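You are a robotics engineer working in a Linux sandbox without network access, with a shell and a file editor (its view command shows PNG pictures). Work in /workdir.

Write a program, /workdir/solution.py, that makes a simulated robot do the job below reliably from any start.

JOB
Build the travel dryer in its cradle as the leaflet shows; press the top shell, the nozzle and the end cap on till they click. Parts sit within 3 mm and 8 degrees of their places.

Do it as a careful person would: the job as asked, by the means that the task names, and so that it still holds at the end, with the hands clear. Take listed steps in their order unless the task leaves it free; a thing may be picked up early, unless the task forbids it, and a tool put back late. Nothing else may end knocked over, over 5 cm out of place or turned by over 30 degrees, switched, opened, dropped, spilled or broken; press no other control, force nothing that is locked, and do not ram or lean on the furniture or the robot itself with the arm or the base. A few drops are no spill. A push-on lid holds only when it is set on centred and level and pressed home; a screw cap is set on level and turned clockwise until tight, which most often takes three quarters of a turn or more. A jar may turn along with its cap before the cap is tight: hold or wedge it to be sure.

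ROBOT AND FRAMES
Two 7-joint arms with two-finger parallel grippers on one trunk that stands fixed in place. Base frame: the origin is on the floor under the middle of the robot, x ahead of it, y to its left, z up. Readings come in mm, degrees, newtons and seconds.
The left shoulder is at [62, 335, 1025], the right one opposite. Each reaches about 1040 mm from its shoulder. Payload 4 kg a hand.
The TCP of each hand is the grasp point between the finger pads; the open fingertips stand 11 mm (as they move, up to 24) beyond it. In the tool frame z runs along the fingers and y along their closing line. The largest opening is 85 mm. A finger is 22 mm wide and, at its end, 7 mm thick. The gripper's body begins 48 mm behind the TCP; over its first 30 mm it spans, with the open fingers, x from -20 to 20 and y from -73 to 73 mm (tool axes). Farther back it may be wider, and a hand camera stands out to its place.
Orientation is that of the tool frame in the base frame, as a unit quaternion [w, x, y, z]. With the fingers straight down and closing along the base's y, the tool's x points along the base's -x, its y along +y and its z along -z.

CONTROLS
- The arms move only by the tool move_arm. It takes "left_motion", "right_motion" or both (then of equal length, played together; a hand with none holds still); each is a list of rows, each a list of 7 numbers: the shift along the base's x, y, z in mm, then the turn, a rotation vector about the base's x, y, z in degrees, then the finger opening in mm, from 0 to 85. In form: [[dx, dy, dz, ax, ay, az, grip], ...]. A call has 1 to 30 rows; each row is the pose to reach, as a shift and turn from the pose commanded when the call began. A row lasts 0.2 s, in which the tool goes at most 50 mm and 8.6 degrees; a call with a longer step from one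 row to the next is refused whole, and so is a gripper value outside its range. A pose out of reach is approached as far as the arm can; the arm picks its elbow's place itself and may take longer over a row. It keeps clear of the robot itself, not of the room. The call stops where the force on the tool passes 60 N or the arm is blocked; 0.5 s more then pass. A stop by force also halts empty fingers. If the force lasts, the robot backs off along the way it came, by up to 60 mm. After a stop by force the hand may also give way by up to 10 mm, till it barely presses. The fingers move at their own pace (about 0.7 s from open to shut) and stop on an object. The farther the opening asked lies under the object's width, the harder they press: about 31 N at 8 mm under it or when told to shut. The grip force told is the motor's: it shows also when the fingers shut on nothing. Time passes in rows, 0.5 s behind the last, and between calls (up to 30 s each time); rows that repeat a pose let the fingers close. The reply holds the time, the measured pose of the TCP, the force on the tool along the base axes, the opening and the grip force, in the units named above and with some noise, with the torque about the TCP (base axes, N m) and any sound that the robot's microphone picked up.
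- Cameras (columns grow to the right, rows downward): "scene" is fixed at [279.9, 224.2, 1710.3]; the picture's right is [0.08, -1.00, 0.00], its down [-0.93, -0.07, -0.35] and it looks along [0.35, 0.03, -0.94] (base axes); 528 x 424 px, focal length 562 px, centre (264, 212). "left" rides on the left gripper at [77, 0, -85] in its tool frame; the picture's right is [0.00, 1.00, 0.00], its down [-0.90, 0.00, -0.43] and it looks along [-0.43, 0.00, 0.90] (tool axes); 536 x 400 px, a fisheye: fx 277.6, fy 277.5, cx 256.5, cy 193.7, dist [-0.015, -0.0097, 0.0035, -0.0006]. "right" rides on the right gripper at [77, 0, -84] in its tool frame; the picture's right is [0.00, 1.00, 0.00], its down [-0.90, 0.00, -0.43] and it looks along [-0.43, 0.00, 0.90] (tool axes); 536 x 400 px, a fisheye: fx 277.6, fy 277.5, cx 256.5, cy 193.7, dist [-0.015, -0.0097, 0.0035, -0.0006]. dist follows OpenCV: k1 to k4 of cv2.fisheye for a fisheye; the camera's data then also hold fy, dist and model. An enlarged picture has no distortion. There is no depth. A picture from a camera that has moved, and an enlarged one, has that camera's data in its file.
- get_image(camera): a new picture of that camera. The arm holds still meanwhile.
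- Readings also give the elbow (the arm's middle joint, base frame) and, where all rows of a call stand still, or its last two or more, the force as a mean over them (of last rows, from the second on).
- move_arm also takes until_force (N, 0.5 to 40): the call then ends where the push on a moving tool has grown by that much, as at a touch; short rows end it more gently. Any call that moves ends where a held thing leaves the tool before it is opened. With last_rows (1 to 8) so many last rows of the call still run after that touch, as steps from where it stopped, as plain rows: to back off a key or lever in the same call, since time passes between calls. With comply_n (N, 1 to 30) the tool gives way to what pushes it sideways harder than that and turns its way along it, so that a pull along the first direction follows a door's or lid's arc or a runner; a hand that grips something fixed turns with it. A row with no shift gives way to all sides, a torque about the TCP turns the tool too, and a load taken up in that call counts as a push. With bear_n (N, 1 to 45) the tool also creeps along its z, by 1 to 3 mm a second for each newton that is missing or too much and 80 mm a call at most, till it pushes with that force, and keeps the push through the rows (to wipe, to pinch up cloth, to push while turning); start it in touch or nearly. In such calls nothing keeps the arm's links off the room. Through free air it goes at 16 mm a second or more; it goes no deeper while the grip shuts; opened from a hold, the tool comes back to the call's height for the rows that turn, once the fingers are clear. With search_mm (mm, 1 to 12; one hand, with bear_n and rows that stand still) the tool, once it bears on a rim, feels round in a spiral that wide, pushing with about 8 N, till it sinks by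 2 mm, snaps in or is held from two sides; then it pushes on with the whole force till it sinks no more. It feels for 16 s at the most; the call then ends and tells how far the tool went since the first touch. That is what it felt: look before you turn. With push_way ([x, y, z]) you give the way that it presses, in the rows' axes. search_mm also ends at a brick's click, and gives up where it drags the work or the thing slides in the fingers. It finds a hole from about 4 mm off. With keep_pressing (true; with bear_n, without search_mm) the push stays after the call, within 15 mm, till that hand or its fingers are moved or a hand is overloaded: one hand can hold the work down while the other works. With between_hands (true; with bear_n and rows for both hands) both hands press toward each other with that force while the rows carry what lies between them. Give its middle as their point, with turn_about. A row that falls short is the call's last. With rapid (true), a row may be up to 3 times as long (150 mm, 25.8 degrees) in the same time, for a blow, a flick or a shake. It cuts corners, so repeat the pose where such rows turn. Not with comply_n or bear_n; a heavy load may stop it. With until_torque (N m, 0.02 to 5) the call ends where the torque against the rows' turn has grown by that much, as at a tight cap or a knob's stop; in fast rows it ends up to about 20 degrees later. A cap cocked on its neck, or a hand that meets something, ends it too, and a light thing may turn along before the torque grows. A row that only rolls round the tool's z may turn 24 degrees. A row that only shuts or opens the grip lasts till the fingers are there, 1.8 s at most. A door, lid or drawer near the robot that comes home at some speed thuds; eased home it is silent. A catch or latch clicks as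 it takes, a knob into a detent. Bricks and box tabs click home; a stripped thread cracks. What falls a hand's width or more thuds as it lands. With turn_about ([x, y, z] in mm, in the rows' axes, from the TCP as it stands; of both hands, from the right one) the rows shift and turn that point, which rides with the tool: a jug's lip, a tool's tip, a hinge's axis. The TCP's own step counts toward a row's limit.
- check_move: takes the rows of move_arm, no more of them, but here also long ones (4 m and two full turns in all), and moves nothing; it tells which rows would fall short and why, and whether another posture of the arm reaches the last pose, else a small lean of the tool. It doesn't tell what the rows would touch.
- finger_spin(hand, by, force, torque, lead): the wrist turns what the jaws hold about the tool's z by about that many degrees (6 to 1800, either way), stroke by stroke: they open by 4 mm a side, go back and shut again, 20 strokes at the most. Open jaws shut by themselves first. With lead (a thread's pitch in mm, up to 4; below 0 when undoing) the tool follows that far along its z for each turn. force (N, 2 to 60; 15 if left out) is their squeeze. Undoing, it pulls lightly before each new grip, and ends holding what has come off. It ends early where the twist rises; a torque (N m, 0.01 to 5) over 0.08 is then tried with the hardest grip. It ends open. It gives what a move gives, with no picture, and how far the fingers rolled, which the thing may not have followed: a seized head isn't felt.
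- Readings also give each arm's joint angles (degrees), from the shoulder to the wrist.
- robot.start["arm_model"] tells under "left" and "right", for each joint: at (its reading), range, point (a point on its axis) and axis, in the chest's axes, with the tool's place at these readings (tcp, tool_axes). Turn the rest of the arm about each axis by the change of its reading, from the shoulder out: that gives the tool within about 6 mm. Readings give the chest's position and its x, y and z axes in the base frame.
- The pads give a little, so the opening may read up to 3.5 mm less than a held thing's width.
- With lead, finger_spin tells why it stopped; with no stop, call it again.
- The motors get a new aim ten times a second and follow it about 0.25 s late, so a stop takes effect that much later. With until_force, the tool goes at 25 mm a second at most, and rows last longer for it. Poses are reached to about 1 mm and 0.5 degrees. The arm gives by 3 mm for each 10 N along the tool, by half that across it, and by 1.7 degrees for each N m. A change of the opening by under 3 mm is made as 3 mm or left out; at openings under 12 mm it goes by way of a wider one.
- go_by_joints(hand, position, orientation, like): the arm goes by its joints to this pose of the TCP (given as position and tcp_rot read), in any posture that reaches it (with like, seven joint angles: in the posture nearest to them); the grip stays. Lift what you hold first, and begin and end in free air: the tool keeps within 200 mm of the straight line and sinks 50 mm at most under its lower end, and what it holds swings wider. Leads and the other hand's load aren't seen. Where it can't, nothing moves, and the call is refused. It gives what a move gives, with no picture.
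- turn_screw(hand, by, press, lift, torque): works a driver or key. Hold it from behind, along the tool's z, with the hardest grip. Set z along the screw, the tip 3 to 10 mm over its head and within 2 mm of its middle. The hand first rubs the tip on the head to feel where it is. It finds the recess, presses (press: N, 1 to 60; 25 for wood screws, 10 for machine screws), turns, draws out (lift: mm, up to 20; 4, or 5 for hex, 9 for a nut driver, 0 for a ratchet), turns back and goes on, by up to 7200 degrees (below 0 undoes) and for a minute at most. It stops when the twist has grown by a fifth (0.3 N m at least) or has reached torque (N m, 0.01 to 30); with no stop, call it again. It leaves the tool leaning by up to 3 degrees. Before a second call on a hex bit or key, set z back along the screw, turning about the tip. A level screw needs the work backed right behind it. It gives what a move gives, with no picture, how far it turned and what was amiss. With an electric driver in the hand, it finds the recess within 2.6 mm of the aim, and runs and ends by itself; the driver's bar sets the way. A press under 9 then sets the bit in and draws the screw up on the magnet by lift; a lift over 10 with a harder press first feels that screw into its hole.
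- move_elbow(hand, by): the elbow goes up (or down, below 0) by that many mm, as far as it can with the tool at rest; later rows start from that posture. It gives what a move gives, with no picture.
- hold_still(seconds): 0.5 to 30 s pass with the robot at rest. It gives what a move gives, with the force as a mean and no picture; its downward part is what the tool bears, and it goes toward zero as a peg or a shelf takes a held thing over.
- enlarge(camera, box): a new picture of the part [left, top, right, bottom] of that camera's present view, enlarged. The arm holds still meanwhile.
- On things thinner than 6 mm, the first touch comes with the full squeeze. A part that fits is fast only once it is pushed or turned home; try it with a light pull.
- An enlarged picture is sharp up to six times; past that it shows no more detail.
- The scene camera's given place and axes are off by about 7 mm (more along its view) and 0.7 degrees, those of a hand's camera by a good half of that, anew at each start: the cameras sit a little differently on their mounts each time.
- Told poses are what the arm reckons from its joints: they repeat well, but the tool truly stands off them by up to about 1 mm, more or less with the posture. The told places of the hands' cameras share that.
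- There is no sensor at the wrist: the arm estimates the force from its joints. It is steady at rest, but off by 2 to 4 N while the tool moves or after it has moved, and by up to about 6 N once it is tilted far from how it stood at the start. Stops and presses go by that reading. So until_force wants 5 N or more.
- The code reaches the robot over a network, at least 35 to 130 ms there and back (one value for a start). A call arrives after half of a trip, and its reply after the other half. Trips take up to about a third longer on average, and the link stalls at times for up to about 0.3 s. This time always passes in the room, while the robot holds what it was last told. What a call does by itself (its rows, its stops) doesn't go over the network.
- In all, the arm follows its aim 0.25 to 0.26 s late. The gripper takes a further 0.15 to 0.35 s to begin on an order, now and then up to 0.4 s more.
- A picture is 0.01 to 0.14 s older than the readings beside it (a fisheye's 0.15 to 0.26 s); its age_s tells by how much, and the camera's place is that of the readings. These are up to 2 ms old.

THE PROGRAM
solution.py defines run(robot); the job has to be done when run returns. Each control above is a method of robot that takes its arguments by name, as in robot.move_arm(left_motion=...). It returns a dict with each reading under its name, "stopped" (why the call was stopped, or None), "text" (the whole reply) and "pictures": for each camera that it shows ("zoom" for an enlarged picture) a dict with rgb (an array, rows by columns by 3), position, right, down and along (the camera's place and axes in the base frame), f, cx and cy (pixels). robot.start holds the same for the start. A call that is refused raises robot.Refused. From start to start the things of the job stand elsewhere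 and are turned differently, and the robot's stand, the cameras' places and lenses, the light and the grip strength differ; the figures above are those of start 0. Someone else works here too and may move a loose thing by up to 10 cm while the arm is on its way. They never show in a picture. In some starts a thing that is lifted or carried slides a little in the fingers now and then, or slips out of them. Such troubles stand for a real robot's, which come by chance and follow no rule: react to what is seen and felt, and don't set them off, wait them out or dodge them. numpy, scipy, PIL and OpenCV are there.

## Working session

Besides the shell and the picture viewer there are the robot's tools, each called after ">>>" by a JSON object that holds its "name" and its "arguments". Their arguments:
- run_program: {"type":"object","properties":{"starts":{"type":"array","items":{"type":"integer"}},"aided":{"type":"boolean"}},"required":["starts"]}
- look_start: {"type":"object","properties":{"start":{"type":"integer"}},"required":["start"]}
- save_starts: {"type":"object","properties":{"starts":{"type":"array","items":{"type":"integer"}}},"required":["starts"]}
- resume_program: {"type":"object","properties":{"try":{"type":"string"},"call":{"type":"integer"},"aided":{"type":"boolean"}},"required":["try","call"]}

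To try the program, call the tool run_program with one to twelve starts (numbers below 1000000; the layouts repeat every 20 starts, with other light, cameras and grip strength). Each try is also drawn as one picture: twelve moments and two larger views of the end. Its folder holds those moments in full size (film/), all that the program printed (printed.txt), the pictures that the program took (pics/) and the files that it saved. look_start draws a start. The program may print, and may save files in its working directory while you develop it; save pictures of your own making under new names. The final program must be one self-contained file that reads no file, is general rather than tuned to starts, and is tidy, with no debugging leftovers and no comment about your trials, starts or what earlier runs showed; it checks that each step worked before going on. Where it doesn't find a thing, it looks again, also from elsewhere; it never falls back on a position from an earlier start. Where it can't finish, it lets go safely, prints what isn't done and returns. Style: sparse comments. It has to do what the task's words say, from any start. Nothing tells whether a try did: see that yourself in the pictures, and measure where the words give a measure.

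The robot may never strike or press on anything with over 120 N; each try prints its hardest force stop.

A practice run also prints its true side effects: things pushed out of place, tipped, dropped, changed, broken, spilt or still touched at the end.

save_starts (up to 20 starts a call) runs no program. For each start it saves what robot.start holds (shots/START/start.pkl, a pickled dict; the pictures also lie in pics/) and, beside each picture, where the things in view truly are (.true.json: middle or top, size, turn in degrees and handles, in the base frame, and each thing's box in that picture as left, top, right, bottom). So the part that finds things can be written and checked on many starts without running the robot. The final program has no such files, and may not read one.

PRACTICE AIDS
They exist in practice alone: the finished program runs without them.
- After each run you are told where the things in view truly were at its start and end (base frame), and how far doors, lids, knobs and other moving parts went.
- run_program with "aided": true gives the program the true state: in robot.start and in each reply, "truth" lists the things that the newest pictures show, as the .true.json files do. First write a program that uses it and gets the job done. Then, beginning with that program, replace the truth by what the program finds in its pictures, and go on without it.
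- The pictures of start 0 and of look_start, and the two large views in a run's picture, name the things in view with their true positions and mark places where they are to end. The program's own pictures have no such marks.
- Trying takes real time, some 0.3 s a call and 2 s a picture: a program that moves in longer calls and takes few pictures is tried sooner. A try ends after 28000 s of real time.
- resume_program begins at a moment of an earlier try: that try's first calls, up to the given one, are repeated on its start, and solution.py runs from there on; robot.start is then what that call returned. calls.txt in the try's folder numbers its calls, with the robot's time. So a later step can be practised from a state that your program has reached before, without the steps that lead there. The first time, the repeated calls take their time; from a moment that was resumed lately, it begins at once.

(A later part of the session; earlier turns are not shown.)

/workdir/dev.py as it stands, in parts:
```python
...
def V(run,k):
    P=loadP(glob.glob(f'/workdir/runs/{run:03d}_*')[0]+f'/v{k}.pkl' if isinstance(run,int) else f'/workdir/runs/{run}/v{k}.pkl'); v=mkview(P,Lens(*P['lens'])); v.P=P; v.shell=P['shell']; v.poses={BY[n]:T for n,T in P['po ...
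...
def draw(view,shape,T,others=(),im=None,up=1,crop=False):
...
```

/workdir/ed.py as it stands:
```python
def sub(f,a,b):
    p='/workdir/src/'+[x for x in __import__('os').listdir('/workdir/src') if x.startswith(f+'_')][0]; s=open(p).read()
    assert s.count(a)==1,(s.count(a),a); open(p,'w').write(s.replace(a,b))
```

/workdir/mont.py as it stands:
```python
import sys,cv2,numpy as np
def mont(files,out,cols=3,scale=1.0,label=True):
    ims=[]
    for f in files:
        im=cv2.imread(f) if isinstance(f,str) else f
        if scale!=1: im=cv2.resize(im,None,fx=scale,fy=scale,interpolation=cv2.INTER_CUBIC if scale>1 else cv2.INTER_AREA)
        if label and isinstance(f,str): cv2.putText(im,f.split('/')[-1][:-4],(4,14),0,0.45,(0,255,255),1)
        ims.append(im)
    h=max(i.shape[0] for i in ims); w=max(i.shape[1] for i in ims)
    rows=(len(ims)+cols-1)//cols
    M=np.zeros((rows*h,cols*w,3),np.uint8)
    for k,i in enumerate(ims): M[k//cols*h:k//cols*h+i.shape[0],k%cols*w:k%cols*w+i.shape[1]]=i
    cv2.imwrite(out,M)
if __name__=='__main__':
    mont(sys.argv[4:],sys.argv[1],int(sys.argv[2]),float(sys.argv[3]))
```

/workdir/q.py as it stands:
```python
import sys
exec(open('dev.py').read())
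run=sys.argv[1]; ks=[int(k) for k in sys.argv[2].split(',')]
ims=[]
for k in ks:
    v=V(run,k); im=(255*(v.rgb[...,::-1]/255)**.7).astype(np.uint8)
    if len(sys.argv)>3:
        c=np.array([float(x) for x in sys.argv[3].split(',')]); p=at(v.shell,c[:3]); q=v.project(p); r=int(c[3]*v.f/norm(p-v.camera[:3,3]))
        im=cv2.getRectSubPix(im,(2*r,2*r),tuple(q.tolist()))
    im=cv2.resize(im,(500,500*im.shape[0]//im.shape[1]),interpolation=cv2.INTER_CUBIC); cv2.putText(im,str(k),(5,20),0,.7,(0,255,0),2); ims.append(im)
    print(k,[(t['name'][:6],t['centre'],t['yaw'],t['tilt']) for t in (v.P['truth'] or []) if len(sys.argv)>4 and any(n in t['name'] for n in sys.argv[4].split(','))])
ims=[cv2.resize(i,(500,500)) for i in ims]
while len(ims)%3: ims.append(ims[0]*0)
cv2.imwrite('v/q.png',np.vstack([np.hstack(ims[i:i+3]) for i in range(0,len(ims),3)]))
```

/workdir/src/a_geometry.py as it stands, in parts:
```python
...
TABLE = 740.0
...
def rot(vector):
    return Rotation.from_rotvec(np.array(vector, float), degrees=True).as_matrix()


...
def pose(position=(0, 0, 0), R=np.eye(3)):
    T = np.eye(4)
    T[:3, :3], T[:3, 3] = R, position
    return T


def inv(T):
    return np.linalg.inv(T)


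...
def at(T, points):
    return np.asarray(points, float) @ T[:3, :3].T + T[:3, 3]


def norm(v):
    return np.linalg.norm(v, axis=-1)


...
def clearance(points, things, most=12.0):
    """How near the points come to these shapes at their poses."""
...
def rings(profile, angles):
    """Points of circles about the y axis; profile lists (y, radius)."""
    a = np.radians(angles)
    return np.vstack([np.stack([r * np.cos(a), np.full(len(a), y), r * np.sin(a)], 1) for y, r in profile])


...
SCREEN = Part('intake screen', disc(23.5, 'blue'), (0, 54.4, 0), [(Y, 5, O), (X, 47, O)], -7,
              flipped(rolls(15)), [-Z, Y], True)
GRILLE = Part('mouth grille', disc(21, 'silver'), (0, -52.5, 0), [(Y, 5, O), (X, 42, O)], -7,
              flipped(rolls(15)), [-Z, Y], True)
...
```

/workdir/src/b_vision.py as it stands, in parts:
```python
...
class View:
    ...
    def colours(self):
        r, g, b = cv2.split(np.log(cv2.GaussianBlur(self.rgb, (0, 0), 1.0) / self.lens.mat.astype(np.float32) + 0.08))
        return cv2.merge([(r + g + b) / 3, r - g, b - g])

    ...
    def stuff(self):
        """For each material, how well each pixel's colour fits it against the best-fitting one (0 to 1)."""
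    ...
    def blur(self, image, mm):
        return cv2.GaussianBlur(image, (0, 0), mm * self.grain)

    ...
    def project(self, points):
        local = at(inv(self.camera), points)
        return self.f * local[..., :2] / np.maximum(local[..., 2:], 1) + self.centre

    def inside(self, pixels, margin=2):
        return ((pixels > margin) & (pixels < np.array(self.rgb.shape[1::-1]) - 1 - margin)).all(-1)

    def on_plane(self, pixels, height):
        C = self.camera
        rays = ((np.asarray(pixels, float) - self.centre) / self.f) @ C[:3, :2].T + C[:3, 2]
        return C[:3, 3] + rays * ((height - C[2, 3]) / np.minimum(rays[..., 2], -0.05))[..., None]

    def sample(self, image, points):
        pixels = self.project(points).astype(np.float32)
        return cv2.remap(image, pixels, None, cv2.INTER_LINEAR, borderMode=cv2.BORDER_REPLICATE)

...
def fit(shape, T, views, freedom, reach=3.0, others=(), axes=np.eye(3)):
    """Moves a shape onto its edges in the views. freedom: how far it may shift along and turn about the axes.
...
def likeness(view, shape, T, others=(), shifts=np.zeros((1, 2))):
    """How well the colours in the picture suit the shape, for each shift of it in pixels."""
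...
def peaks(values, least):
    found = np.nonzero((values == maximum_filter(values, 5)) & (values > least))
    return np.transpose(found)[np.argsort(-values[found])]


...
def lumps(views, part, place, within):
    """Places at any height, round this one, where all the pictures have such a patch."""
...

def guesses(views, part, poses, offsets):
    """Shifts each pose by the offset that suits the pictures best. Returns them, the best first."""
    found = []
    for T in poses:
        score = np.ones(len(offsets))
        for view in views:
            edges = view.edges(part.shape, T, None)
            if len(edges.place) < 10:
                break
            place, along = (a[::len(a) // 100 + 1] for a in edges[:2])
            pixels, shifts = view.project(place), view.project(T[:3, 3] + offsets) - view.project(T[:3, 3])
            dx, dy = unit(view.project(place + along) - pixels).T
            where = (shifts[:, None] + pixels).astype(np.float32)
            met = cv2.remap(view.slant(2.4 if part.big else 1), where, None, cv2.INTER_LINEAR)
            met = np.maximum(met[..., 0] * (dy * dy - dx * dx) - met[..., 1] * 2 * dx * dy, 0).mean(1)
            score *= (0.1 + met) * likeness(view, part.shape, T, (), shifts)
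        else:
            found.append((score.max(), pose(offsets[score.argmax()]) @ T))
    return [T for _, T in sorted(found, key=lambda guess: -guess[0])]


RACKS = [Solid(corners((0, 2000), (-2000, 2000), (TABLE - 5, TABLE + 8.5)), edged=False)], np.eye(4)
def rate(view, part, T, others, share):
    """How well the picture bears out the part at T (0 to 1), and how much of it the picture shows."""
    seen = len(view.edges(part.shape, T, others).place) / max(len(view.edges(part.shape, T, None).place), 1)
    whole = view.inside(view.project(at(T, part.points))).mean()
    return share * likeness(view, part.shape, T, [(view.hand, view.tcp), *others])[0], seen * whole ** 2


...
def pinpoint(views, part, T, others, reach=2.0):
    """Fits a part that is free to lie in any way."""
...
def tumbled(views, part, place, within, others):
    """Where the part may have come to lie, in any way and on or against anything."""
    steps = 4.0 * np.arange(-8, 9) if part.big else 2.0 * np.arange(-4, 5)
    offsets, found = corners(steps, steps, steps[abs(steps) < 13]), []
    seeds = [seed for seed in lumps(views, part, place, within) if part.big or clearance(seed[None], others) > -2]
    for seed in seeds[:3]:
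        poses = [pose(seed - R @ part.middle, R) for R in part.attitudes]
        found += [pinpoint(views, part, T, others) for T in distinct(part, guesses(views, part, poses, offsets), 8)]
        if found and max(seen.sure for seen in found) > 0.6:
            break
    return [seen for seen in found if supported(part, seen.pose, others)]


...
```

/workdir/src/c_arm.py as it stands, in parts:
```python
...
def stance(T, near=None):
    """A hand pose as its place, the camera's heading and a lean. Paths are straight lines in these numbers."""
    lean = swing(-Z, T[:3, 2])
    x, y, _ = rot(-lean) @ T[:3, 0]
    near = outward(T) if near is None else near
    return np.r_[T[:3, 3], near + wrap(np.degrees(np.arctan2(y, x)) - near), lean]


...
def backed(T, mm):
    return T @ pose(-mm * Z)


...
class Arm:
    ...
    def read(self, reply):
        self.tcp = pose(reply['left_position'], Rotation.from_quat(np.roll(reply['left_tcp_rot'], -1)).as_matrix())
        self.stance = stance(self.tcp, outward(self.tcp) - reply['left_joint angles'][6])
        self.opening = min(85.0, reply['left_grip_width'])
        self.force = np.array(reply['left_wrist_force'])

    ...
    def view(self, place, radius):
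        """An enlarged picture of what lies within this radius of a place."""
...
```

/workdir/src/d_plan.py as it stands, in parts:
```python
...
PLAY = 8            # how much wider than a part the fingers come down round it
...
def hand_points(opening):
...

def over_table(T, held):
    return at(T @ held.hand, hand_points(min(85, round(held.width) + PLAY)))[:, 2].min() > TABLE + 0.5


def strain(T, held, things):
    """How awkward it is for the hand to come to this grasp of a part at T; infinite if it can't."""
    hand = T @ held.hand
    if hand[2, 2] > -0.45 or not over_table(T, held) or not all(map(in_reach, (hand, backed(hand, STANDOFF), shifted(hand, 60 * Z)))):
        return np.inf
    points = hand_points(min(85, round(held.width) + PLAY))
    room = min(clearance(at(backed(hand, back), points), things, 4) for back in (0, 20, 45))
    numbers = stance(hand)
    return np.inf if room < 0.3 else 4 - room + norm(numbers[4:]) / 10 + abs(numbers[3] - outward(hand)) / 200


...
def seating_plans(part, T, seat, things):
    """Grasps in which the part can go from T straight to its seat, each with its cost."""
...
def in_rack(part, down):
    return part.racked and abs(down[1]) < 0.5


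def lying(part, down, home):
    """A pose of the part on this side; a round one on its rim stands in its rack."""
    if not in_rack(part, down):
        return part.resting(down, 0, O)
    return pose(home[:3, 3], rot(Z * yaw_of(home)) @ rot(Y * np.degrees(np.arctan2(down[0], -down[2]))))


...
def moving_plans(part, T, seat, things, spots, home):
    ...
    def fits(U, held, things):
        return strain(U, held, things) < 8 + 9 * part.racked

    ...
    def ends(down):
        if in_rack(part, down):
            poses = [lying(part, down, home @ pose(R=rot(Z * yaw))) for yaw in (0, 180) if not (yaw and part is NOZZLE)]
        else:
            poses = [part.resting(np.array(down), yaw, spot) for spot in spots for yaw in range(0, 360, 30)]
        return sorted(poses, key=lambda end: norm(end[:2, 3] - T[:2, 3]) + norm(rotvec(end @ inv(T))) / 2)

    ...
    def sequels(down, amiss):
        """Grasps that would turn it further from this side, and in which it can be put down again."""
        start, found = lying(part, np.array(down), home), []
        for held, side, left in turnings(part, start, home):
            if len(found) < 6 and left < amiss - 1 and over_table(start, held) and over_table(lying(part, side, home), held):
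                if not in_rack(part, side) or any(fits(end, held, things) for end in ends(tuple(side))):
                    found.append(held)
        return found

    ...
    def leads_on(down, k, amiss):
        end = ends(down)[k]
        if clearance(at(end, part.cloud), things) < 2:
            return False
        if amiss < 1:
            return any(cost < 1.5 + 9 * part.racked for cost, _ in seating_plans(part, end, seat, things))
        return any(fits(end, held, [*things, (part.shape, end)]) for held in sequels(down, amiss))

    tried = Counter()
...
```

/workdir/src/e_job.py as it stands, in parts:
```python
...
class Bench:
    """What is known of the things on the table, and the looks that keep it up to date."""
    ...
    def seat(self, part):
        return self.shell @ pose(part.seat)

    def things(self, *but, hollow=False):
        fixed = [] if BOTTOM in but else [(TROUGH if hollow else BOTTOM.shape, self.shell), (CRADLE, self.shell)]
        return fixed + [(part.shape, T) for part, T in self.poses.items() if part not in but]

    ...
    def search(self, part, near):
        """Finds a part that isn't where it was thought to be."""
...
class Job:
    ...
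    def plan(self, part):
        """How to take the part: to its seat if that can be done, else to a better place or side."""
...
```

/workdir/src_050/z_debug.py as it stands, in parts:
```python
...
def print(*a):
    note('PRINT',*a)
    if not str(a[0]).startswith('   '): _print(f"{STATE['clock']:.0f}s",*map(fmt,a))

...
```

View /workdir/v/q.png

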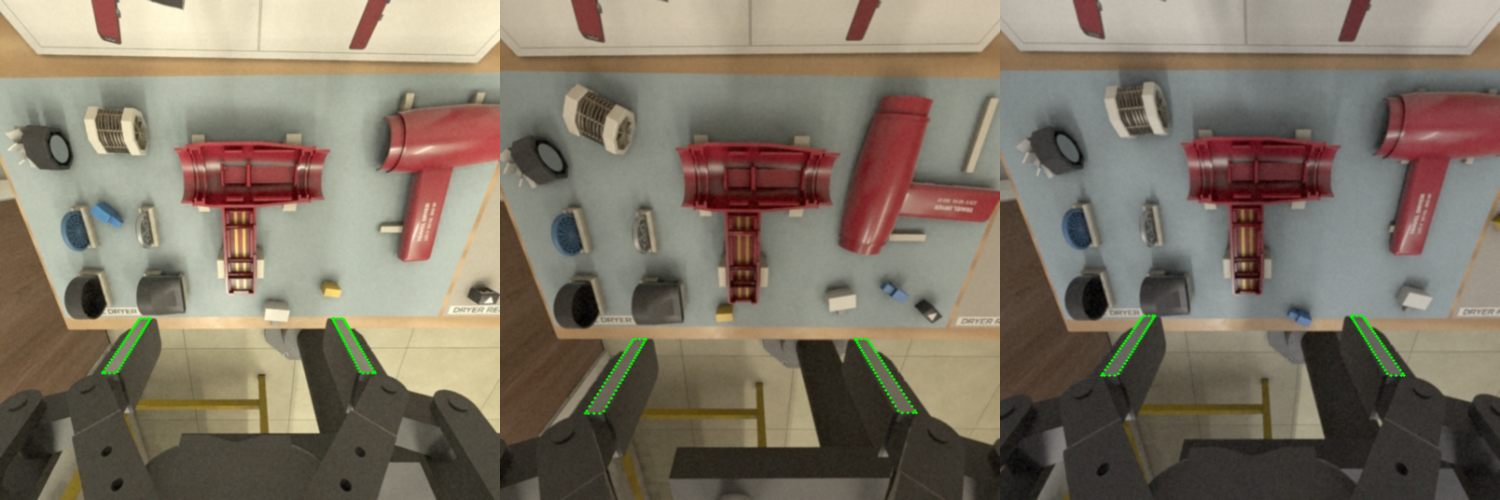

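```bash
cd /workdir && python3 - <<'E'
from ed import sub
sub('e','''            bluish = colours[colours[:, 2] > 0.95 * colours[:, 0]]
            if len(bluish) < 100:
                continue
            self.arm.lens.mat = np.median(bluish, 0)
''','''            blueness = colours[:, 2] / (colours[:, 0] + 1)
            self.arm.lens.mat = np.median(colours[abs(blueness - np.sort(blueness)[-len(colours) // 4]) < 0.03], 0)
''')
E
grep -E "inlet" runs/053_start57/log.txt | cut -c1-200 | head -24; echo; grep -E "button" runs/053_start40/log.txt | cut -c1-190 | head -34
```

```text
24s c12 p5 cord inlet survey 0.66 T[561.5 95.0 750.5][0.00 -0.00 -76.1]
364s c172 p41 cord inlet survey 0.62 T[559.4 95.7 750.5][0.00 0.00 -73.5]
475s c236 p54 cord inlet take [559.4 95.7 776.6 -73.5 0.00 0.00 -0.00] put [616.9 307.9 810.5 -0.20 0.00 -0.00 0.00] 24 True
480s c240 p55 cord inlet glance [0.76 0.52 0.48] T[558.6 93.2 750.5][0.00 0.00 -72.2]
480s c241 p55 cord inlet take [558.6 93.2 776.6 -72.2 0.00 -0.00 0.00] put [616.9 307.9 810.5 -0.20 0.00 -0.00 0.00] 24 True
488s c246 p55 cord inlet grip 23.9 [-0.40 0.35 -0.36]
488s c247 p56 cord inlet in hand 0.84 [0.15 -0.05 0.00]
492s c250 p57 cord inlet slid 0.76 0.79
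499s c256 p58 cord inlet sits 0.82 [1.4 0.20 -0.26] [-0.97 0.32 0.21] TRUE [618, 307, 785] -90 0
566s c309 p69 cord inlet sits 0.39 [2.3 0.33 -0.10] [0.22 0.07 -0.36] TRUE [618, 307, 785] -90 0
573s c313 p71 cord inlet examine [617.6 307.7 770.0] [0.78 0.68 0.68 0.47] T[615.9 308.0 780.7][-0.16 5.5 0.30] TRUE [618, 307, 785] -90 0
595s c317 p73 cord inlet examine [615.9 308.0 770.0] [0.99 0.86 0.45 0.00] T[616.7 307.8 780.9][-0.21 4.0 -0.09] TRUE [618, 307, 785] -90 0
595s c318 p73 cord inlet drag [616.7 307.8 815.7 0.00 0.00 -0.00 0.00] [-40.0 0.00 0.00]
628s c327 p75 cord inlet examine [576.7 307.8 770.0] [] None TRUE [619, 307, 785] -90 0
639s c329 p76 cord inlet leads [0.39 0.34 0.34 0.31] [[717.7 250.9] [514.4 244.7] [514.4 244.7] [513.7 243.9]] TRUE [619, 307, 785] -90 0
648s c333 p78 cord inlet examine [702.9 293.5 770.0] [0.51 0.43 0.23] T[666.9 323.4 752.0][89.8 -6.8 -6.8] TRUE [619, 307, 785] -90 0
662s c337 p80 cord inlet examine [666.9 323.4 770.0] [0.55 0.54 0.45 0.26] T[661.6 324.6 748.0][60.1 -74.7 60.1] TRUE [619, 307, 785] -90 0
699s c341 p82 cord inlet examine [661.6 324.6 770.0] [0.64 0.51 0.22 0.20] T[661.4 325.3 748.0][60.3 -74.6 60.3] TRUE [619, 307, 785] -90 0
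699s c342 p82 cord inlet drag [662.6 343.8 777.0 0.00 -30.0 0.00 0.00] [6.9 39.4 0.00]
751s c353 p84 cord inlet examine [668.4 364.6 770.0] [0.42 0.40 0.37 0.08] T[622.0 389.3 780.5][-11.1 -153.0 -49.8] TRUE [619, 307, 785] -90 0
764s c355 p85 cord inlet leads [0.47 0.44 0.44 0.44] [[516.2 267.3] [514.0 270.6] [513.9 271.0] [696.3 328.6]] TRUE [619, 307, 785] -90 0
774s c359 p87 cord inlet examine [516.2 267.3 770.0] [] None TRUE [619, 307, 785] -90 0
783s c363 p89 cord inlet examine [702.9 293.5 770.0] [0.64 0.64 0.63 0.62] T[615.9 309.2 779.2][4.3 5.2 0.02] TRUE [619, 307, 785] -90 0
815s c367 p91 cord inlet examine [615.9 309.2 770.0] [0.75 0.75 0.52 0.46] T[617.6 308.0 782.3][0.12 3.7 -1.1] TRUE [619, 307, 785] -90 0

0s c0 p0 will drop [cold shot button switch block]
22s c12 p5 cold shot button survey 0.69 T[615.6 -3.7 750.5][-0.00 -0.00 -43.9]
281s c207 p44 cold shot button take [609.5 -6.2 775.9 -43.9 -4.2 -4.3 0.00] put [698.8 300.4 809.8 -0.42 -0.04 -6.0 0.00] 32 True
288s c211 p45 cold shot button glance [0.88 0.47] T[614.0 -4.9 750.5][-0.00 -0.00 -44.4]
288s c212 p45 cold shot button take [607.9 -7.3 775.9 -44.4 -4.2 -4.3 0.00] put [698.8 300.4 809.8 -0.42 -0.04 -6.0 0.00] 32 True
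295s c217 p45 cold shot button grip 32.4 [-0.87 -0.28 -0.18]
295s c218 p46 cold shot button in hand 0.88 [-0.11 -0.42 0.00]
302s c223 p46 DROP cold shot button 0.51 cold s [701, 173, 746] -92 90
302s c223 p46 PRINT cold shot button: it slipped from the fingers; trying again
306s c227 p47 cold shot button leads [0.78 0.59 0.55 0.51] [[703.5 179.8] [706.8 178.8] [700.7 167.8] [701.4 179.4]] TRUE [701, 173, 746] -92 90
314s c231 p49 cold shot button examine [703.5 177.1 770.0] [0.73 0.52 0.47] T[703.0 178.6 746.5][0.34 90.0 -0.34] TRUE [701, 173, 746] -92 90
314s c232 p49 cold shot button take [703.0 178.6 767.8 89.6 -0.00 0.00 0.00] put [693.7 190.0 767.8 90.0 -0.00 -0.00 0.00] 21 False
328s c239 p49 cold shot button grip 21.2 [0.01 -0.88 -0.31]
335s c245 p49 cold shot button take [678.4 184.0 766.4 -180.0 0.00 -37.5 0.00] put [680.8 171.9 765.8 60.0 45.5 -26.3 0.00] 32 False
347s c250 p50 cold shot button glance [0.73] T[690.5 189.3 746.5][0.37 90.0 -0.37]
347s c251 p50 cold shot button take [690.5 183.3 767.1 -180.5 0.00 0.00 -0.00] put [693.7 184.0 767.1 -180.0 0.00 -0.00 0.00] 32 False
352s c255 p51 cold shot button glance [0.73] T[690.5 190.3 746.5][-0.69 90.0 0.69]
352s c256 p51 cold shot button take [678.0 184.1 768.2 -179.1 0.46 -30.0 0.00] put [642.0 191.0 763.0 0.00 -0.00 -60.0 0.00] 32 False
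358s c260 p52 cold shot button glance [0.80] T[692.4 189.7 746.5][0.14 90.0 -0.14]
358s c261 p52 cold shot button take [679.9 183.7 768.2 -180.2 -0.09 -30.0 0.00] put [680.2 200.3 763.0 60.0 52.0 -30.0 0.00] 32 False
365s c266 p52 cold shot button grip 32.4 [-0.22 -0.29 -0.57]
378s c275 p52 PRINT cold shot button: the hand fell short (out of reach); trying again
394s c285 p52 cold shot button take [679.9 183.7 768.2 -180.2 -0.09 -30.0 0.00] put [680.2 200.3 763.0 60.0 52.0 -30.0 0.00] 32 False
396s c287 p53 cold shot button glance [0.78] T[691.4 189.3 746.5][0.36 90.0 -0.36]
396s c288 p53 cold shot button take [691.3 183.3 767.1 -180.5 -0.00 0.00 0.00] put [693.7 184.0 767.1 -180.0 0.00 -0.00 0.00] 32 False
400s c292 p54 cold shot button glance [0.76] T[692.7 188.7 746.5][-0.44 90.0 0.44]
400s c293 p54 cold shot button take [692.7 182.7 767.1 -179.4 -0.00 0.00 0.00] put [693.7 184.0 767.1 -180.0 0.00 -0.00 0.00] 32 False
406s c296 p54 cold shot button grip 32.4 [0.11 0.39 0.65]
411s c301 p54 cold shot button take [678.4 184.0 766.4 -180.0 0.00 -37.5 0.00] put [680.8 171.9 765.8 60.0 45.5 -26.3 0.00] 32 False
416s c305 p55 cold shot button glance [0.77] T[691.2 189.1 746.5][-0.05 90.0 0.05]
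416s c306 p55 cold shot button take [691.3 183.1 767.1 -179.9 0.00 0.00 -0.00] put [693.7 184.0 767.1 -180.0 0.00 -0.00 0.00] 32 False
420s c310 p56 cold shot button glance [0.75] T[691.8 190.4 746.5][-1.2 90.0 1.2]
420s c311 p56 cold shot button take [679.4 184.0 768.2 -178.5 0.77 -30.0 0.00] put [680.2 200.3 763.0 60.0 52.0 -30.0 0.00] 32 False
425s c315 p57 cold shot button glance [0.79] T[691.8 189.2 746.5][-0.44 90.0 0.44]
```

```bash
cd /workdir && grep -E "grille" runs/053_start41/log.txt | grep -v "survey" | sed 's/mouth grille//' | cut -c1-180 | head -36
```

```text
0s c0 p0 will drop [ switch block]
135s c95 p9  take [683.5 369.9 792.4 -2.4 0.00 -0.00 0.00] put [743.8 190.4 816.7 0.23 0.00 -0.00 0.00] 5 True
138s c98 p10  glance [0.84 0.34 0.32] T[682.8 370.5 761.0][0.11 -0.06 2.3]
138s c99 p10  take [682.8 370.5 792.4 2.3 0.00 -0.00 0.00] put [743.8 190.4 816.7 0.23 0.00 -0.00 0.00] 5 True
143s c102 p10  grip 4.8 [0.48 0.50 -0.38]
143s c103 p11  in hand 0.92 [0.01 -0.15 -0.00]
150s c108 p11 DROP  0.85 mouth  [743, 217, 789] 177 92
150s c108 p11 PRINT : it slipped from the fingers; trying again
153s c112 p12  leads [0.10] [[848.5 359.3]] TRUE [743, 217, 789] 177 92
160s c116 p14  examine [703.6 242.7 770.0] [0.43 0.38 0.33 0.32] T[599.6 337.6 774.8][-33.2 -0.12 -172.5] TRUE [743, 217, 789] 177 92
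178s c120 p16  examine [599.6 337.6 770.0] [0.23 0.18 0.17 0.17] T[586.0 377.1 794.0][30.4 -56.9 -12.7] TRUE [743, 217, 789] 177 92
197s c130 p21  leads [0.41 0.34 0.29 0.29] [[566.7 142.6] [578.7 474.0] [671.8 -104.0] [671.8 -87.6]]
234s c134 p23  examine [566.7 142.6 770.0] [] None TRUE [743, 217, 789] 177 92
246s c138 p25  examine [578.7 474.0 770.0] [0.41 0.40 0.39 0.38] T[561.1 484.4 761.0][-0.48 -0.18 90.9] TRUE [743, 217, 789] 177 92
269s c148 p30  leads [0.44 0.32 0.29 0.29] [[863.6 469.6] [776.7 491.6] [669.4 -101.1] [787.9 484.7]]
308s c152 p32  examine [863.6 469.6 770.0] [0.27 0.25 0.24 0.21] T[876.5 460.3 761.0][1.7 6.4 156.4] TRUE [743, 217, 789] 177 92
324s c156 p34  examine [776.7 491.6 770.0] [] None TRUE [743, 217, 789] 177 92
337s c160 p36  examine [703.5 280.2 770.0] [0.39 0.37 0.36 0.31] T[606.1 338.8 784.8][174.3 -0.52 28.2] TRUE [743, 217, 789] 177 92
353s c164 p38  examine [606.1 338.8 770.0] [0.23 0.22 0.18 0.15] T[587.9 377.6 793.2][29.7 -53.6 -12.1] TRUE [743, 217, 789] 177 92
353s c165 p38  take [560.7 492.6 791.3 90.8 -15.2 -0.65 0.00] put [743.8 190.4 816.7 0.23 0.00 -0.00 0.00] 5 True
361s c168 p39  glance [0.11] T[562.3 480.5 761.0][-2.2 -1.8 95.5]
368s c173 p39  grip 0.00 [0.02 0.66 0.13]
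368s c174 p40  in hand 0.75 [-2.4 -3.5 -0.00]
370s c175 p40 PRINT : it is not between the fingers as it should be; trying again
372s c179 p40  take [560.7 492.6 791.3 90.8 -15.2 -0.65 0.00] put [743.8 190.4 816.7 0.23 0.00 -0.00 0.00] 5 True
374s c182 p41  glance [0.01] T[561.9 477.0 761.0][-2.5 -2.1 96.0]
386s c188 p43  examine [561.1 484.4 770.0] [0.44 0.42 0.41 0.40] T[558.5 484.6 759.5][11.1 -14.8 90.4] TRUE [743, 217, 789] 177 92
386s c189 p43  take [557.7 486.6 777.8 -89.4 -6.0 -2.5 0.00] put [685.2 370.6 779.3 2.3 -0.30 7.5 0.00] 5 False
408s c197 p43  grip 0.00 [-0.45 -0.15 0.27]
410s c198 p43 PRINT : it is not between the fingers as it should be; trying again
412s c201 p43  take [557.7 486.6 777.8 -89.4 -6.0 -2.5 0.00] put [685.2 370.6 779.3 2.3 -0.30 7.5 0.00] 5 False
414s c204 p44  glance [0.41] T[558.1 484.7 759.5][11.1 -14.8 89.7]
422s c209 p46  examine [558.5 484.6 770.0] [0.39 0.39 0.38 0.38] T[556.0 465.9 761.0][2.6 2.7 92.7] TRUE [743, 217, 789] 177 92
433s c211 p47  leads [0.41 0.40 0.36] [[609.5 476.8] [561.2 434.4] [561.2 496.4]] TRUE [743, 217, 789] 177 92
441s c215 p49  examine [609.5 476.8 770.0] [0.36 0.35 0.35 0.35] T[563.3 482.2 763.6][33.6 -0.19 73.7] TRUE [743, 217, 789] 177 92
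456s c219 p51  examine [561.2 434.4 770.0] [0.40 0.39 0.37 0.36] T[558.8 470.3 761.0][2.4 1.8 81.0] TRUE [743, 217, 789] 177 92
```

```bash
cd /workdir && python3 q.py 053_start41 12,13,14 0,-25,0,60
```

```text
12 []
13 []
14 []
```

View /workdir/v/q.png

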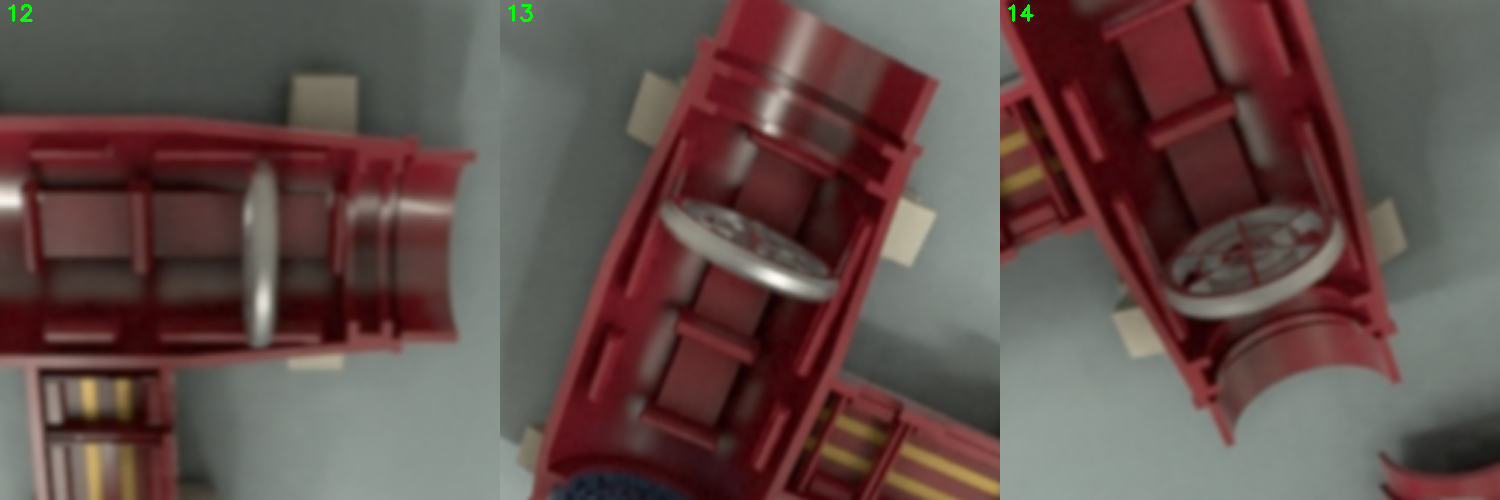

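```bash
cd /workdir && python3 - <<'E'
from ed import sub
sub('d','''def over_table(T, held):
    return at(T @ held.hand, hand_points(min(85, round(held.width) + PLAY)))[:, 2].min() > TABLE + 0.5
''','''def open_hand(T, held, back=0):
    return at(backed(T @ held.hand, back), hand_points(min(85, round(held.width) + PLAY)))


def over_table(T, held):
    return open_hand(T, held)[:, 2].min() > TABLE + 0.5


def leeway(T, held, things, most=4):
    """How near the hand comes to these things on its way into this grasp of a part at T."""
    return min(clearance(open_hand(T, held, back), things, most) for back in (0, 20, 45))
''')
sub('d','''    points = hand_points(min(85, round(held.width) + PLAY))
    room = min(clearance(at(backed(hand, back), points), things, 4) for back in (0, 20, 45))
    numbers = stance(hand)
''','''    room, numbers = leeway(T, held, things), stance(hand)
''')
sub('d','''            if len(found) < 6 and left < amiss - 1 and over_table(start, held) and over_table(lying(part, side, home), held):
                if not in_rack(part, side) or any(fits(end, held, things) for end in ends(tuple(side))):
                    found.append(held)
''','''            if (len(found) < 6 and left < amiss - 1 and over_table(start, held) and over_table(lying(part, side, home), held)
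                    and leeway(start, held, [(part.shape, start)]) > 0.3
                    and (not in_rack(part, side) or any(fits(end, held, things) for end in ends(tuple(side))))):
                found.append(held)
''')
sub('d','''        if amiss < 1:
            return any(cost < 1.5 + 9 * part.racked for cost, _ in seating_plans(part, end, seat, things))
        return any(fits(end, held, [*things, (part.shape, end)]) for held in sequels(down, amiss))
''','''        margin = 0 if in_rack(part, down) else 8
        options = [(end, held) for held in sequels(down, amiss)] if amiss > 1 else [
            (plan.start, plan.grasp) for cost, plan in seating_plans(part, end, seat, things) if cost < 1.5 + 9 * part.racked]
        return any(fits(U, held, things) and leeway(U, held, things, 9) > margin for U, held in options)
''')
sub('b','''def guesses(''','''def changes(view, earlier, moved, size):
    """Pixels at which something of this size has appeared since an earlier view from the same place, with how plainly."""
    pixels = np.stack(np.meshgrid(*map(np.arange, view.rgb.shape[1::-1])), -1)
    places = view.on_plane(pixels, TABLE + 10)
    now, then = view.colours, earlier.sample(earlier.colours, places)
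    then += np.median(now - then, (0, 1))
    near = np.ones((5, 5), np.uint8)
    change = np.maximum(0, np.maximum(now - cv2.dilate(then, near), cv2.erode(then, near) - now))
    changed = np.clip(norm(change / np.float32([0.45, 0.05, 0.05])) - 0.7, 0, 1) * earlier.inside(earlier.project(places))
    known = np.zeros(changed.shape, np.uint8)
    for part, T in moved:
        for solid in part.shape:
            cv2.fillConvexPoly(known, cv2.convexHull(view.project(at(T, solid.points)).astype(np.int32)), 1)
    changed[cv2.dilate(known, near, iterations=2) > 0] = 0
    plain = view.blur(changed, size / 5)
    return [(plain[row, column], (column, row)) for row, column in peaks(plain, 0.06)]


def guesses(''')
sub('b','''    seeds = [seed for seed in lumps(views, part, place, within) if part.big or clearance(seed[None], others) > -2]
    for seed in seeds[:3]:''','''    seeds = [seed for seed in lumps(views, part, place, within) if part.big or clearance(seed[None], others) > -2]
    for seed in [place] * (within < 30 + 0.4 * part.size) + seeds[:3]:''')
E
cat > tc.py <<'E'
exec(open('dev.py').read())
import time
ims=[]
run='053_start41'; old=[V(run,k) for k in (3,4,5)]; first=V(run,6).poses
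for k0,k in zip(old,(17,18,19)):
    v=V(run,k); moved=[(p,T) for p,T in first.items() if p in (SCREEN,GRILLE)]+[(SCREEN,v.poses[SCREEN])]
    t=time.time(); ch=changes(v,k0,moved,42); print(time.time()-t,[(round(s,2),at(inv(v.shell),v.on_plane(p,TABLE+10))[:2].round().tolist()) for s,p in ch[:6]])
vs=[V(run,k) for k in (13,14)]; b=Bench(None); b.shell=vs[0].shell; b.poses=vs[0].poses
s=pinpoint(vs,GRILLE,pose([743,217,789],rot(Z*-3)),b.things(GRILLE,hollow=True)); print(s.sure,s.pose[:3,3])
t=time.time(); f=tumbled(vs,GRILLE,np.array([748,222,785.]),41,b.things(GRILLE,hollow=True)); print(time.time()-t,[(round(s.sure,2),s.pose[:3,3].round().tolist()) for s in sorted(f,key=lambda s:-s.sure)[:5]])
E
python3 tc.py | sed 's/np.float..//g'
```

```text
0.09168052673339844 [((0.41), [-22.0, -29.0]), ((0.41), [-8.0, 61.0]), ((0.34), [15.0, -26.0]), ((0.12), [-62.0, -15.0]), ((0.12), [-16.0, 16.0])]
0.0735020637512207 [((0.83), [-3.0, -21.0]), ((0.34), [-19.0, 47.0]), ((0.18), [-126.0, 4.0])]
0.07953524589538574 [((0.12), [92.0, -370.0]), ((0.11), [92.0, -401.0]), ((0.1), [93.0, -324.0]), ((0.09), [93.0, -299.0]), ((0.07), [88.0, -247.0]), ((0.07), [89.0, -269.0])]
0.25665765279161074 [743.16 216.77 787.53]Traceback (most recent call last):
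  File "/workdir/tc.py", line 10, in <module>
    t=time.time(); f=tumbled(vs,GRILLE,np.array([748,222,785.]),41,b.things(GRILLE,hollow=True)); print(time.time()-t,[(round(s.sure,2),s.pose[:3,3].round().tolist()) for s in sorted(f,key=lambda s:-s.sure)[:5]])
                     ~~~~~~~^^^^^^^^^^^^^^^^^^^^^^^^^^^^^^^^^^^^^^^^^^^^^^^^^^^^^^^^^^^^^^^^^^^^
  File "/workdir/src/b_vision.py", line 360, in tumbled
    for seed in [place] * (within < 30 + 0.4 * part.size) + seeds[:3]:
                ~~~~~~~~^~~~~~~~~~~~~~~~~~~~~~~~~~~~~~~~~
TypeError: can't multiply sequence by non-int of type 'numpy.bool'
```

```bash
cd /workdir && python3 - <<'E'
from ed import sub
sub('b',"    for seed in [place] * (within < 30 + 0.4 * part.size) + seeds[:3]:","    for seed in [place, *seeds[:3]]:")
E
cat > tc.py <<'E'
exec(open('dev.py').read())
import time,re
def trial(tag):
    run='053_start41'
    vs=[V(run,k) for k in (13,14)]; b=Bench(None); b.shell=vs[0].shell; b.poses=vs[0].poses
    s=pinpoint(vs,GRILLE,pose([743,217,789],rot(Z*-3)),b.things(GRILLE,hollow=True)); print(tag,round(s.sure,2),s.pose[:3,3],[ (round(likeness(v,GRILLE.shape,s.pose)[0],2),round(fit(GRILLE.shape,s.pose,[v],np.zeros(6),.4,[])[1],2)) for v in vs])
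    t=time.time(); f=tumbled(vs,GRILLE,np.array([748,222,785.]),41,b.things(GRILLE,hollow=True)); print(round(time.time()-t),[(round(s.sure,2),s.pose[:3,3].round().tolist()) for s in sorted(f,key=lambda s:-s.sure)[:4]])
    out=[]
    for run in ('053_start42','053_start49','053_start52','053_start59','041_start3','041_start22'):
        L=open(f'runs/{run}/log.txt').read(); o=[]
        for kind in ('sits','glance'):
            k=int(re.search(r' p(\d+) mouth grille '+kind,L).group(1)); v=V(run,k); b.shell=v.shell; b.poses=v.poses
            T=b.seat(GRILLE) if kind=='sits' else v.poses[GRILLE]; oth=b.things(GRILLE)
            T,sh=fit(GRILLE.shape,T,[v],[2,2,.3,2,2,3],2,oth+[RACKS]); o+=[round(sh,2),round(rate(v,GRILLE,T,oth,sh)[0]/sh,2)]
        out.append(o)
    print(out)
trial('now')
GRILLE.shape[0].spots=rings([(0,19.3)],np.arange(0,360,9)); trial('ring')
E
python3 tc.py | sed 's/np.float..//g; s/[()]//g'
```

```text
now 0.26 [743.16 216.77 787.53] [0.44, 0.79, 0.21, 0.71]
14 [0.3, [743.0, 220.0, 781.0], 0.29, [745.0, 218.0, 799.0], 0.28, [744.0, 216.0, 798.0], 0.28, [743.0, 217.0, 788.0]]
[[0.85, 0.94, 0.95, 0.92], [0.62, 0.84, 0.91, 0.9], [0.72, 0.85, 0.95, 0.87], [0.82, 0.91, 0.97, 0.91], [0.78, 0.72, 0.89, 0.89], [0.74, 0.82, 0.89, 0.94]]
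ring 0.37 [743.16 216.77 787.53] [0.5, 0.79, 0.45, 0.71]
13 [0.29, [745.0, 219.0, 787.0], 0.29, [745.0, 220.0, 787.0], 0.26, [745.0, 219.0, 782.0], 0.23, [745.0, 214.0, 787.0]]
[[0.85, 0.9, 0.95, 0.82], [0.62, 0.79, 0.91, 0.85], [0.72, 0.83, 0.95, 0.82], [0.82, 0.86, 0.97, 0.78], [0.78, 0.78, 0.89, 0.91], [0.74, 0.75, 0.89, 0.74]]
```

```bash
cd /workdir && cat > tc.py <<'E'
exec(open('dev.py').read())
run='053_start41'; ims=[]
for k in (13,14):
    v=V(run,k); T=pose([743.2,216.8,787.5],rot(Z*-3))
    P=at(T,rings([(0,20.5)],np.arange(20,161,20))); print(v.sample(v.colours,P[None])[0].round(2).tolist())
    q=v.project(T[:3,3]); 
    for im in (draw(v,GRILLE.shape,T),)+tuple(cv2.cvtColor((255*v.stuff[s]).astype(np.uint8),cv2.COLOR_GRAY2BGR) for s in ('silver','black')):
        ims.append(cv2.resize(cv2.getRectSubPix(im,(130,130),tuple(q.tolist())),(330,330),interpolation=cv2.INTER_CUBIC))
cv2.imwrite('v/q.png',np.vstack([np.hstack(ims[:3]),np.hstack(ims[3:])]))
E
python3 tc.py | sed -E 's/([0-9]\.[0-9]{2})[0-9]+/\1/g'
```

```text
[[-0.43, 0.20, -0.05], [-0.09, 0.12, -0.07], [-0.03, 0.10, -0.05], [-0.15, 0.10, -0.02], [0.31, 0.10, -0.00], [0.37, 0.10, -0.0], [-0.23, 0.15, -0.01], [-0.61, 0.33, -0.01]]
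[[-0.43, 0.28, -0.05], [-0.18, 0.18, -0.05], [-0.02, 0.12, -0.05], [-0.14, 0.10, -0.03], [-0.20, 0.10, -0.03], [-0.10, 0.10, -0.03], [-0.28, 0.11, -0.02], [-0.56, 0.23, -0.02]]
```

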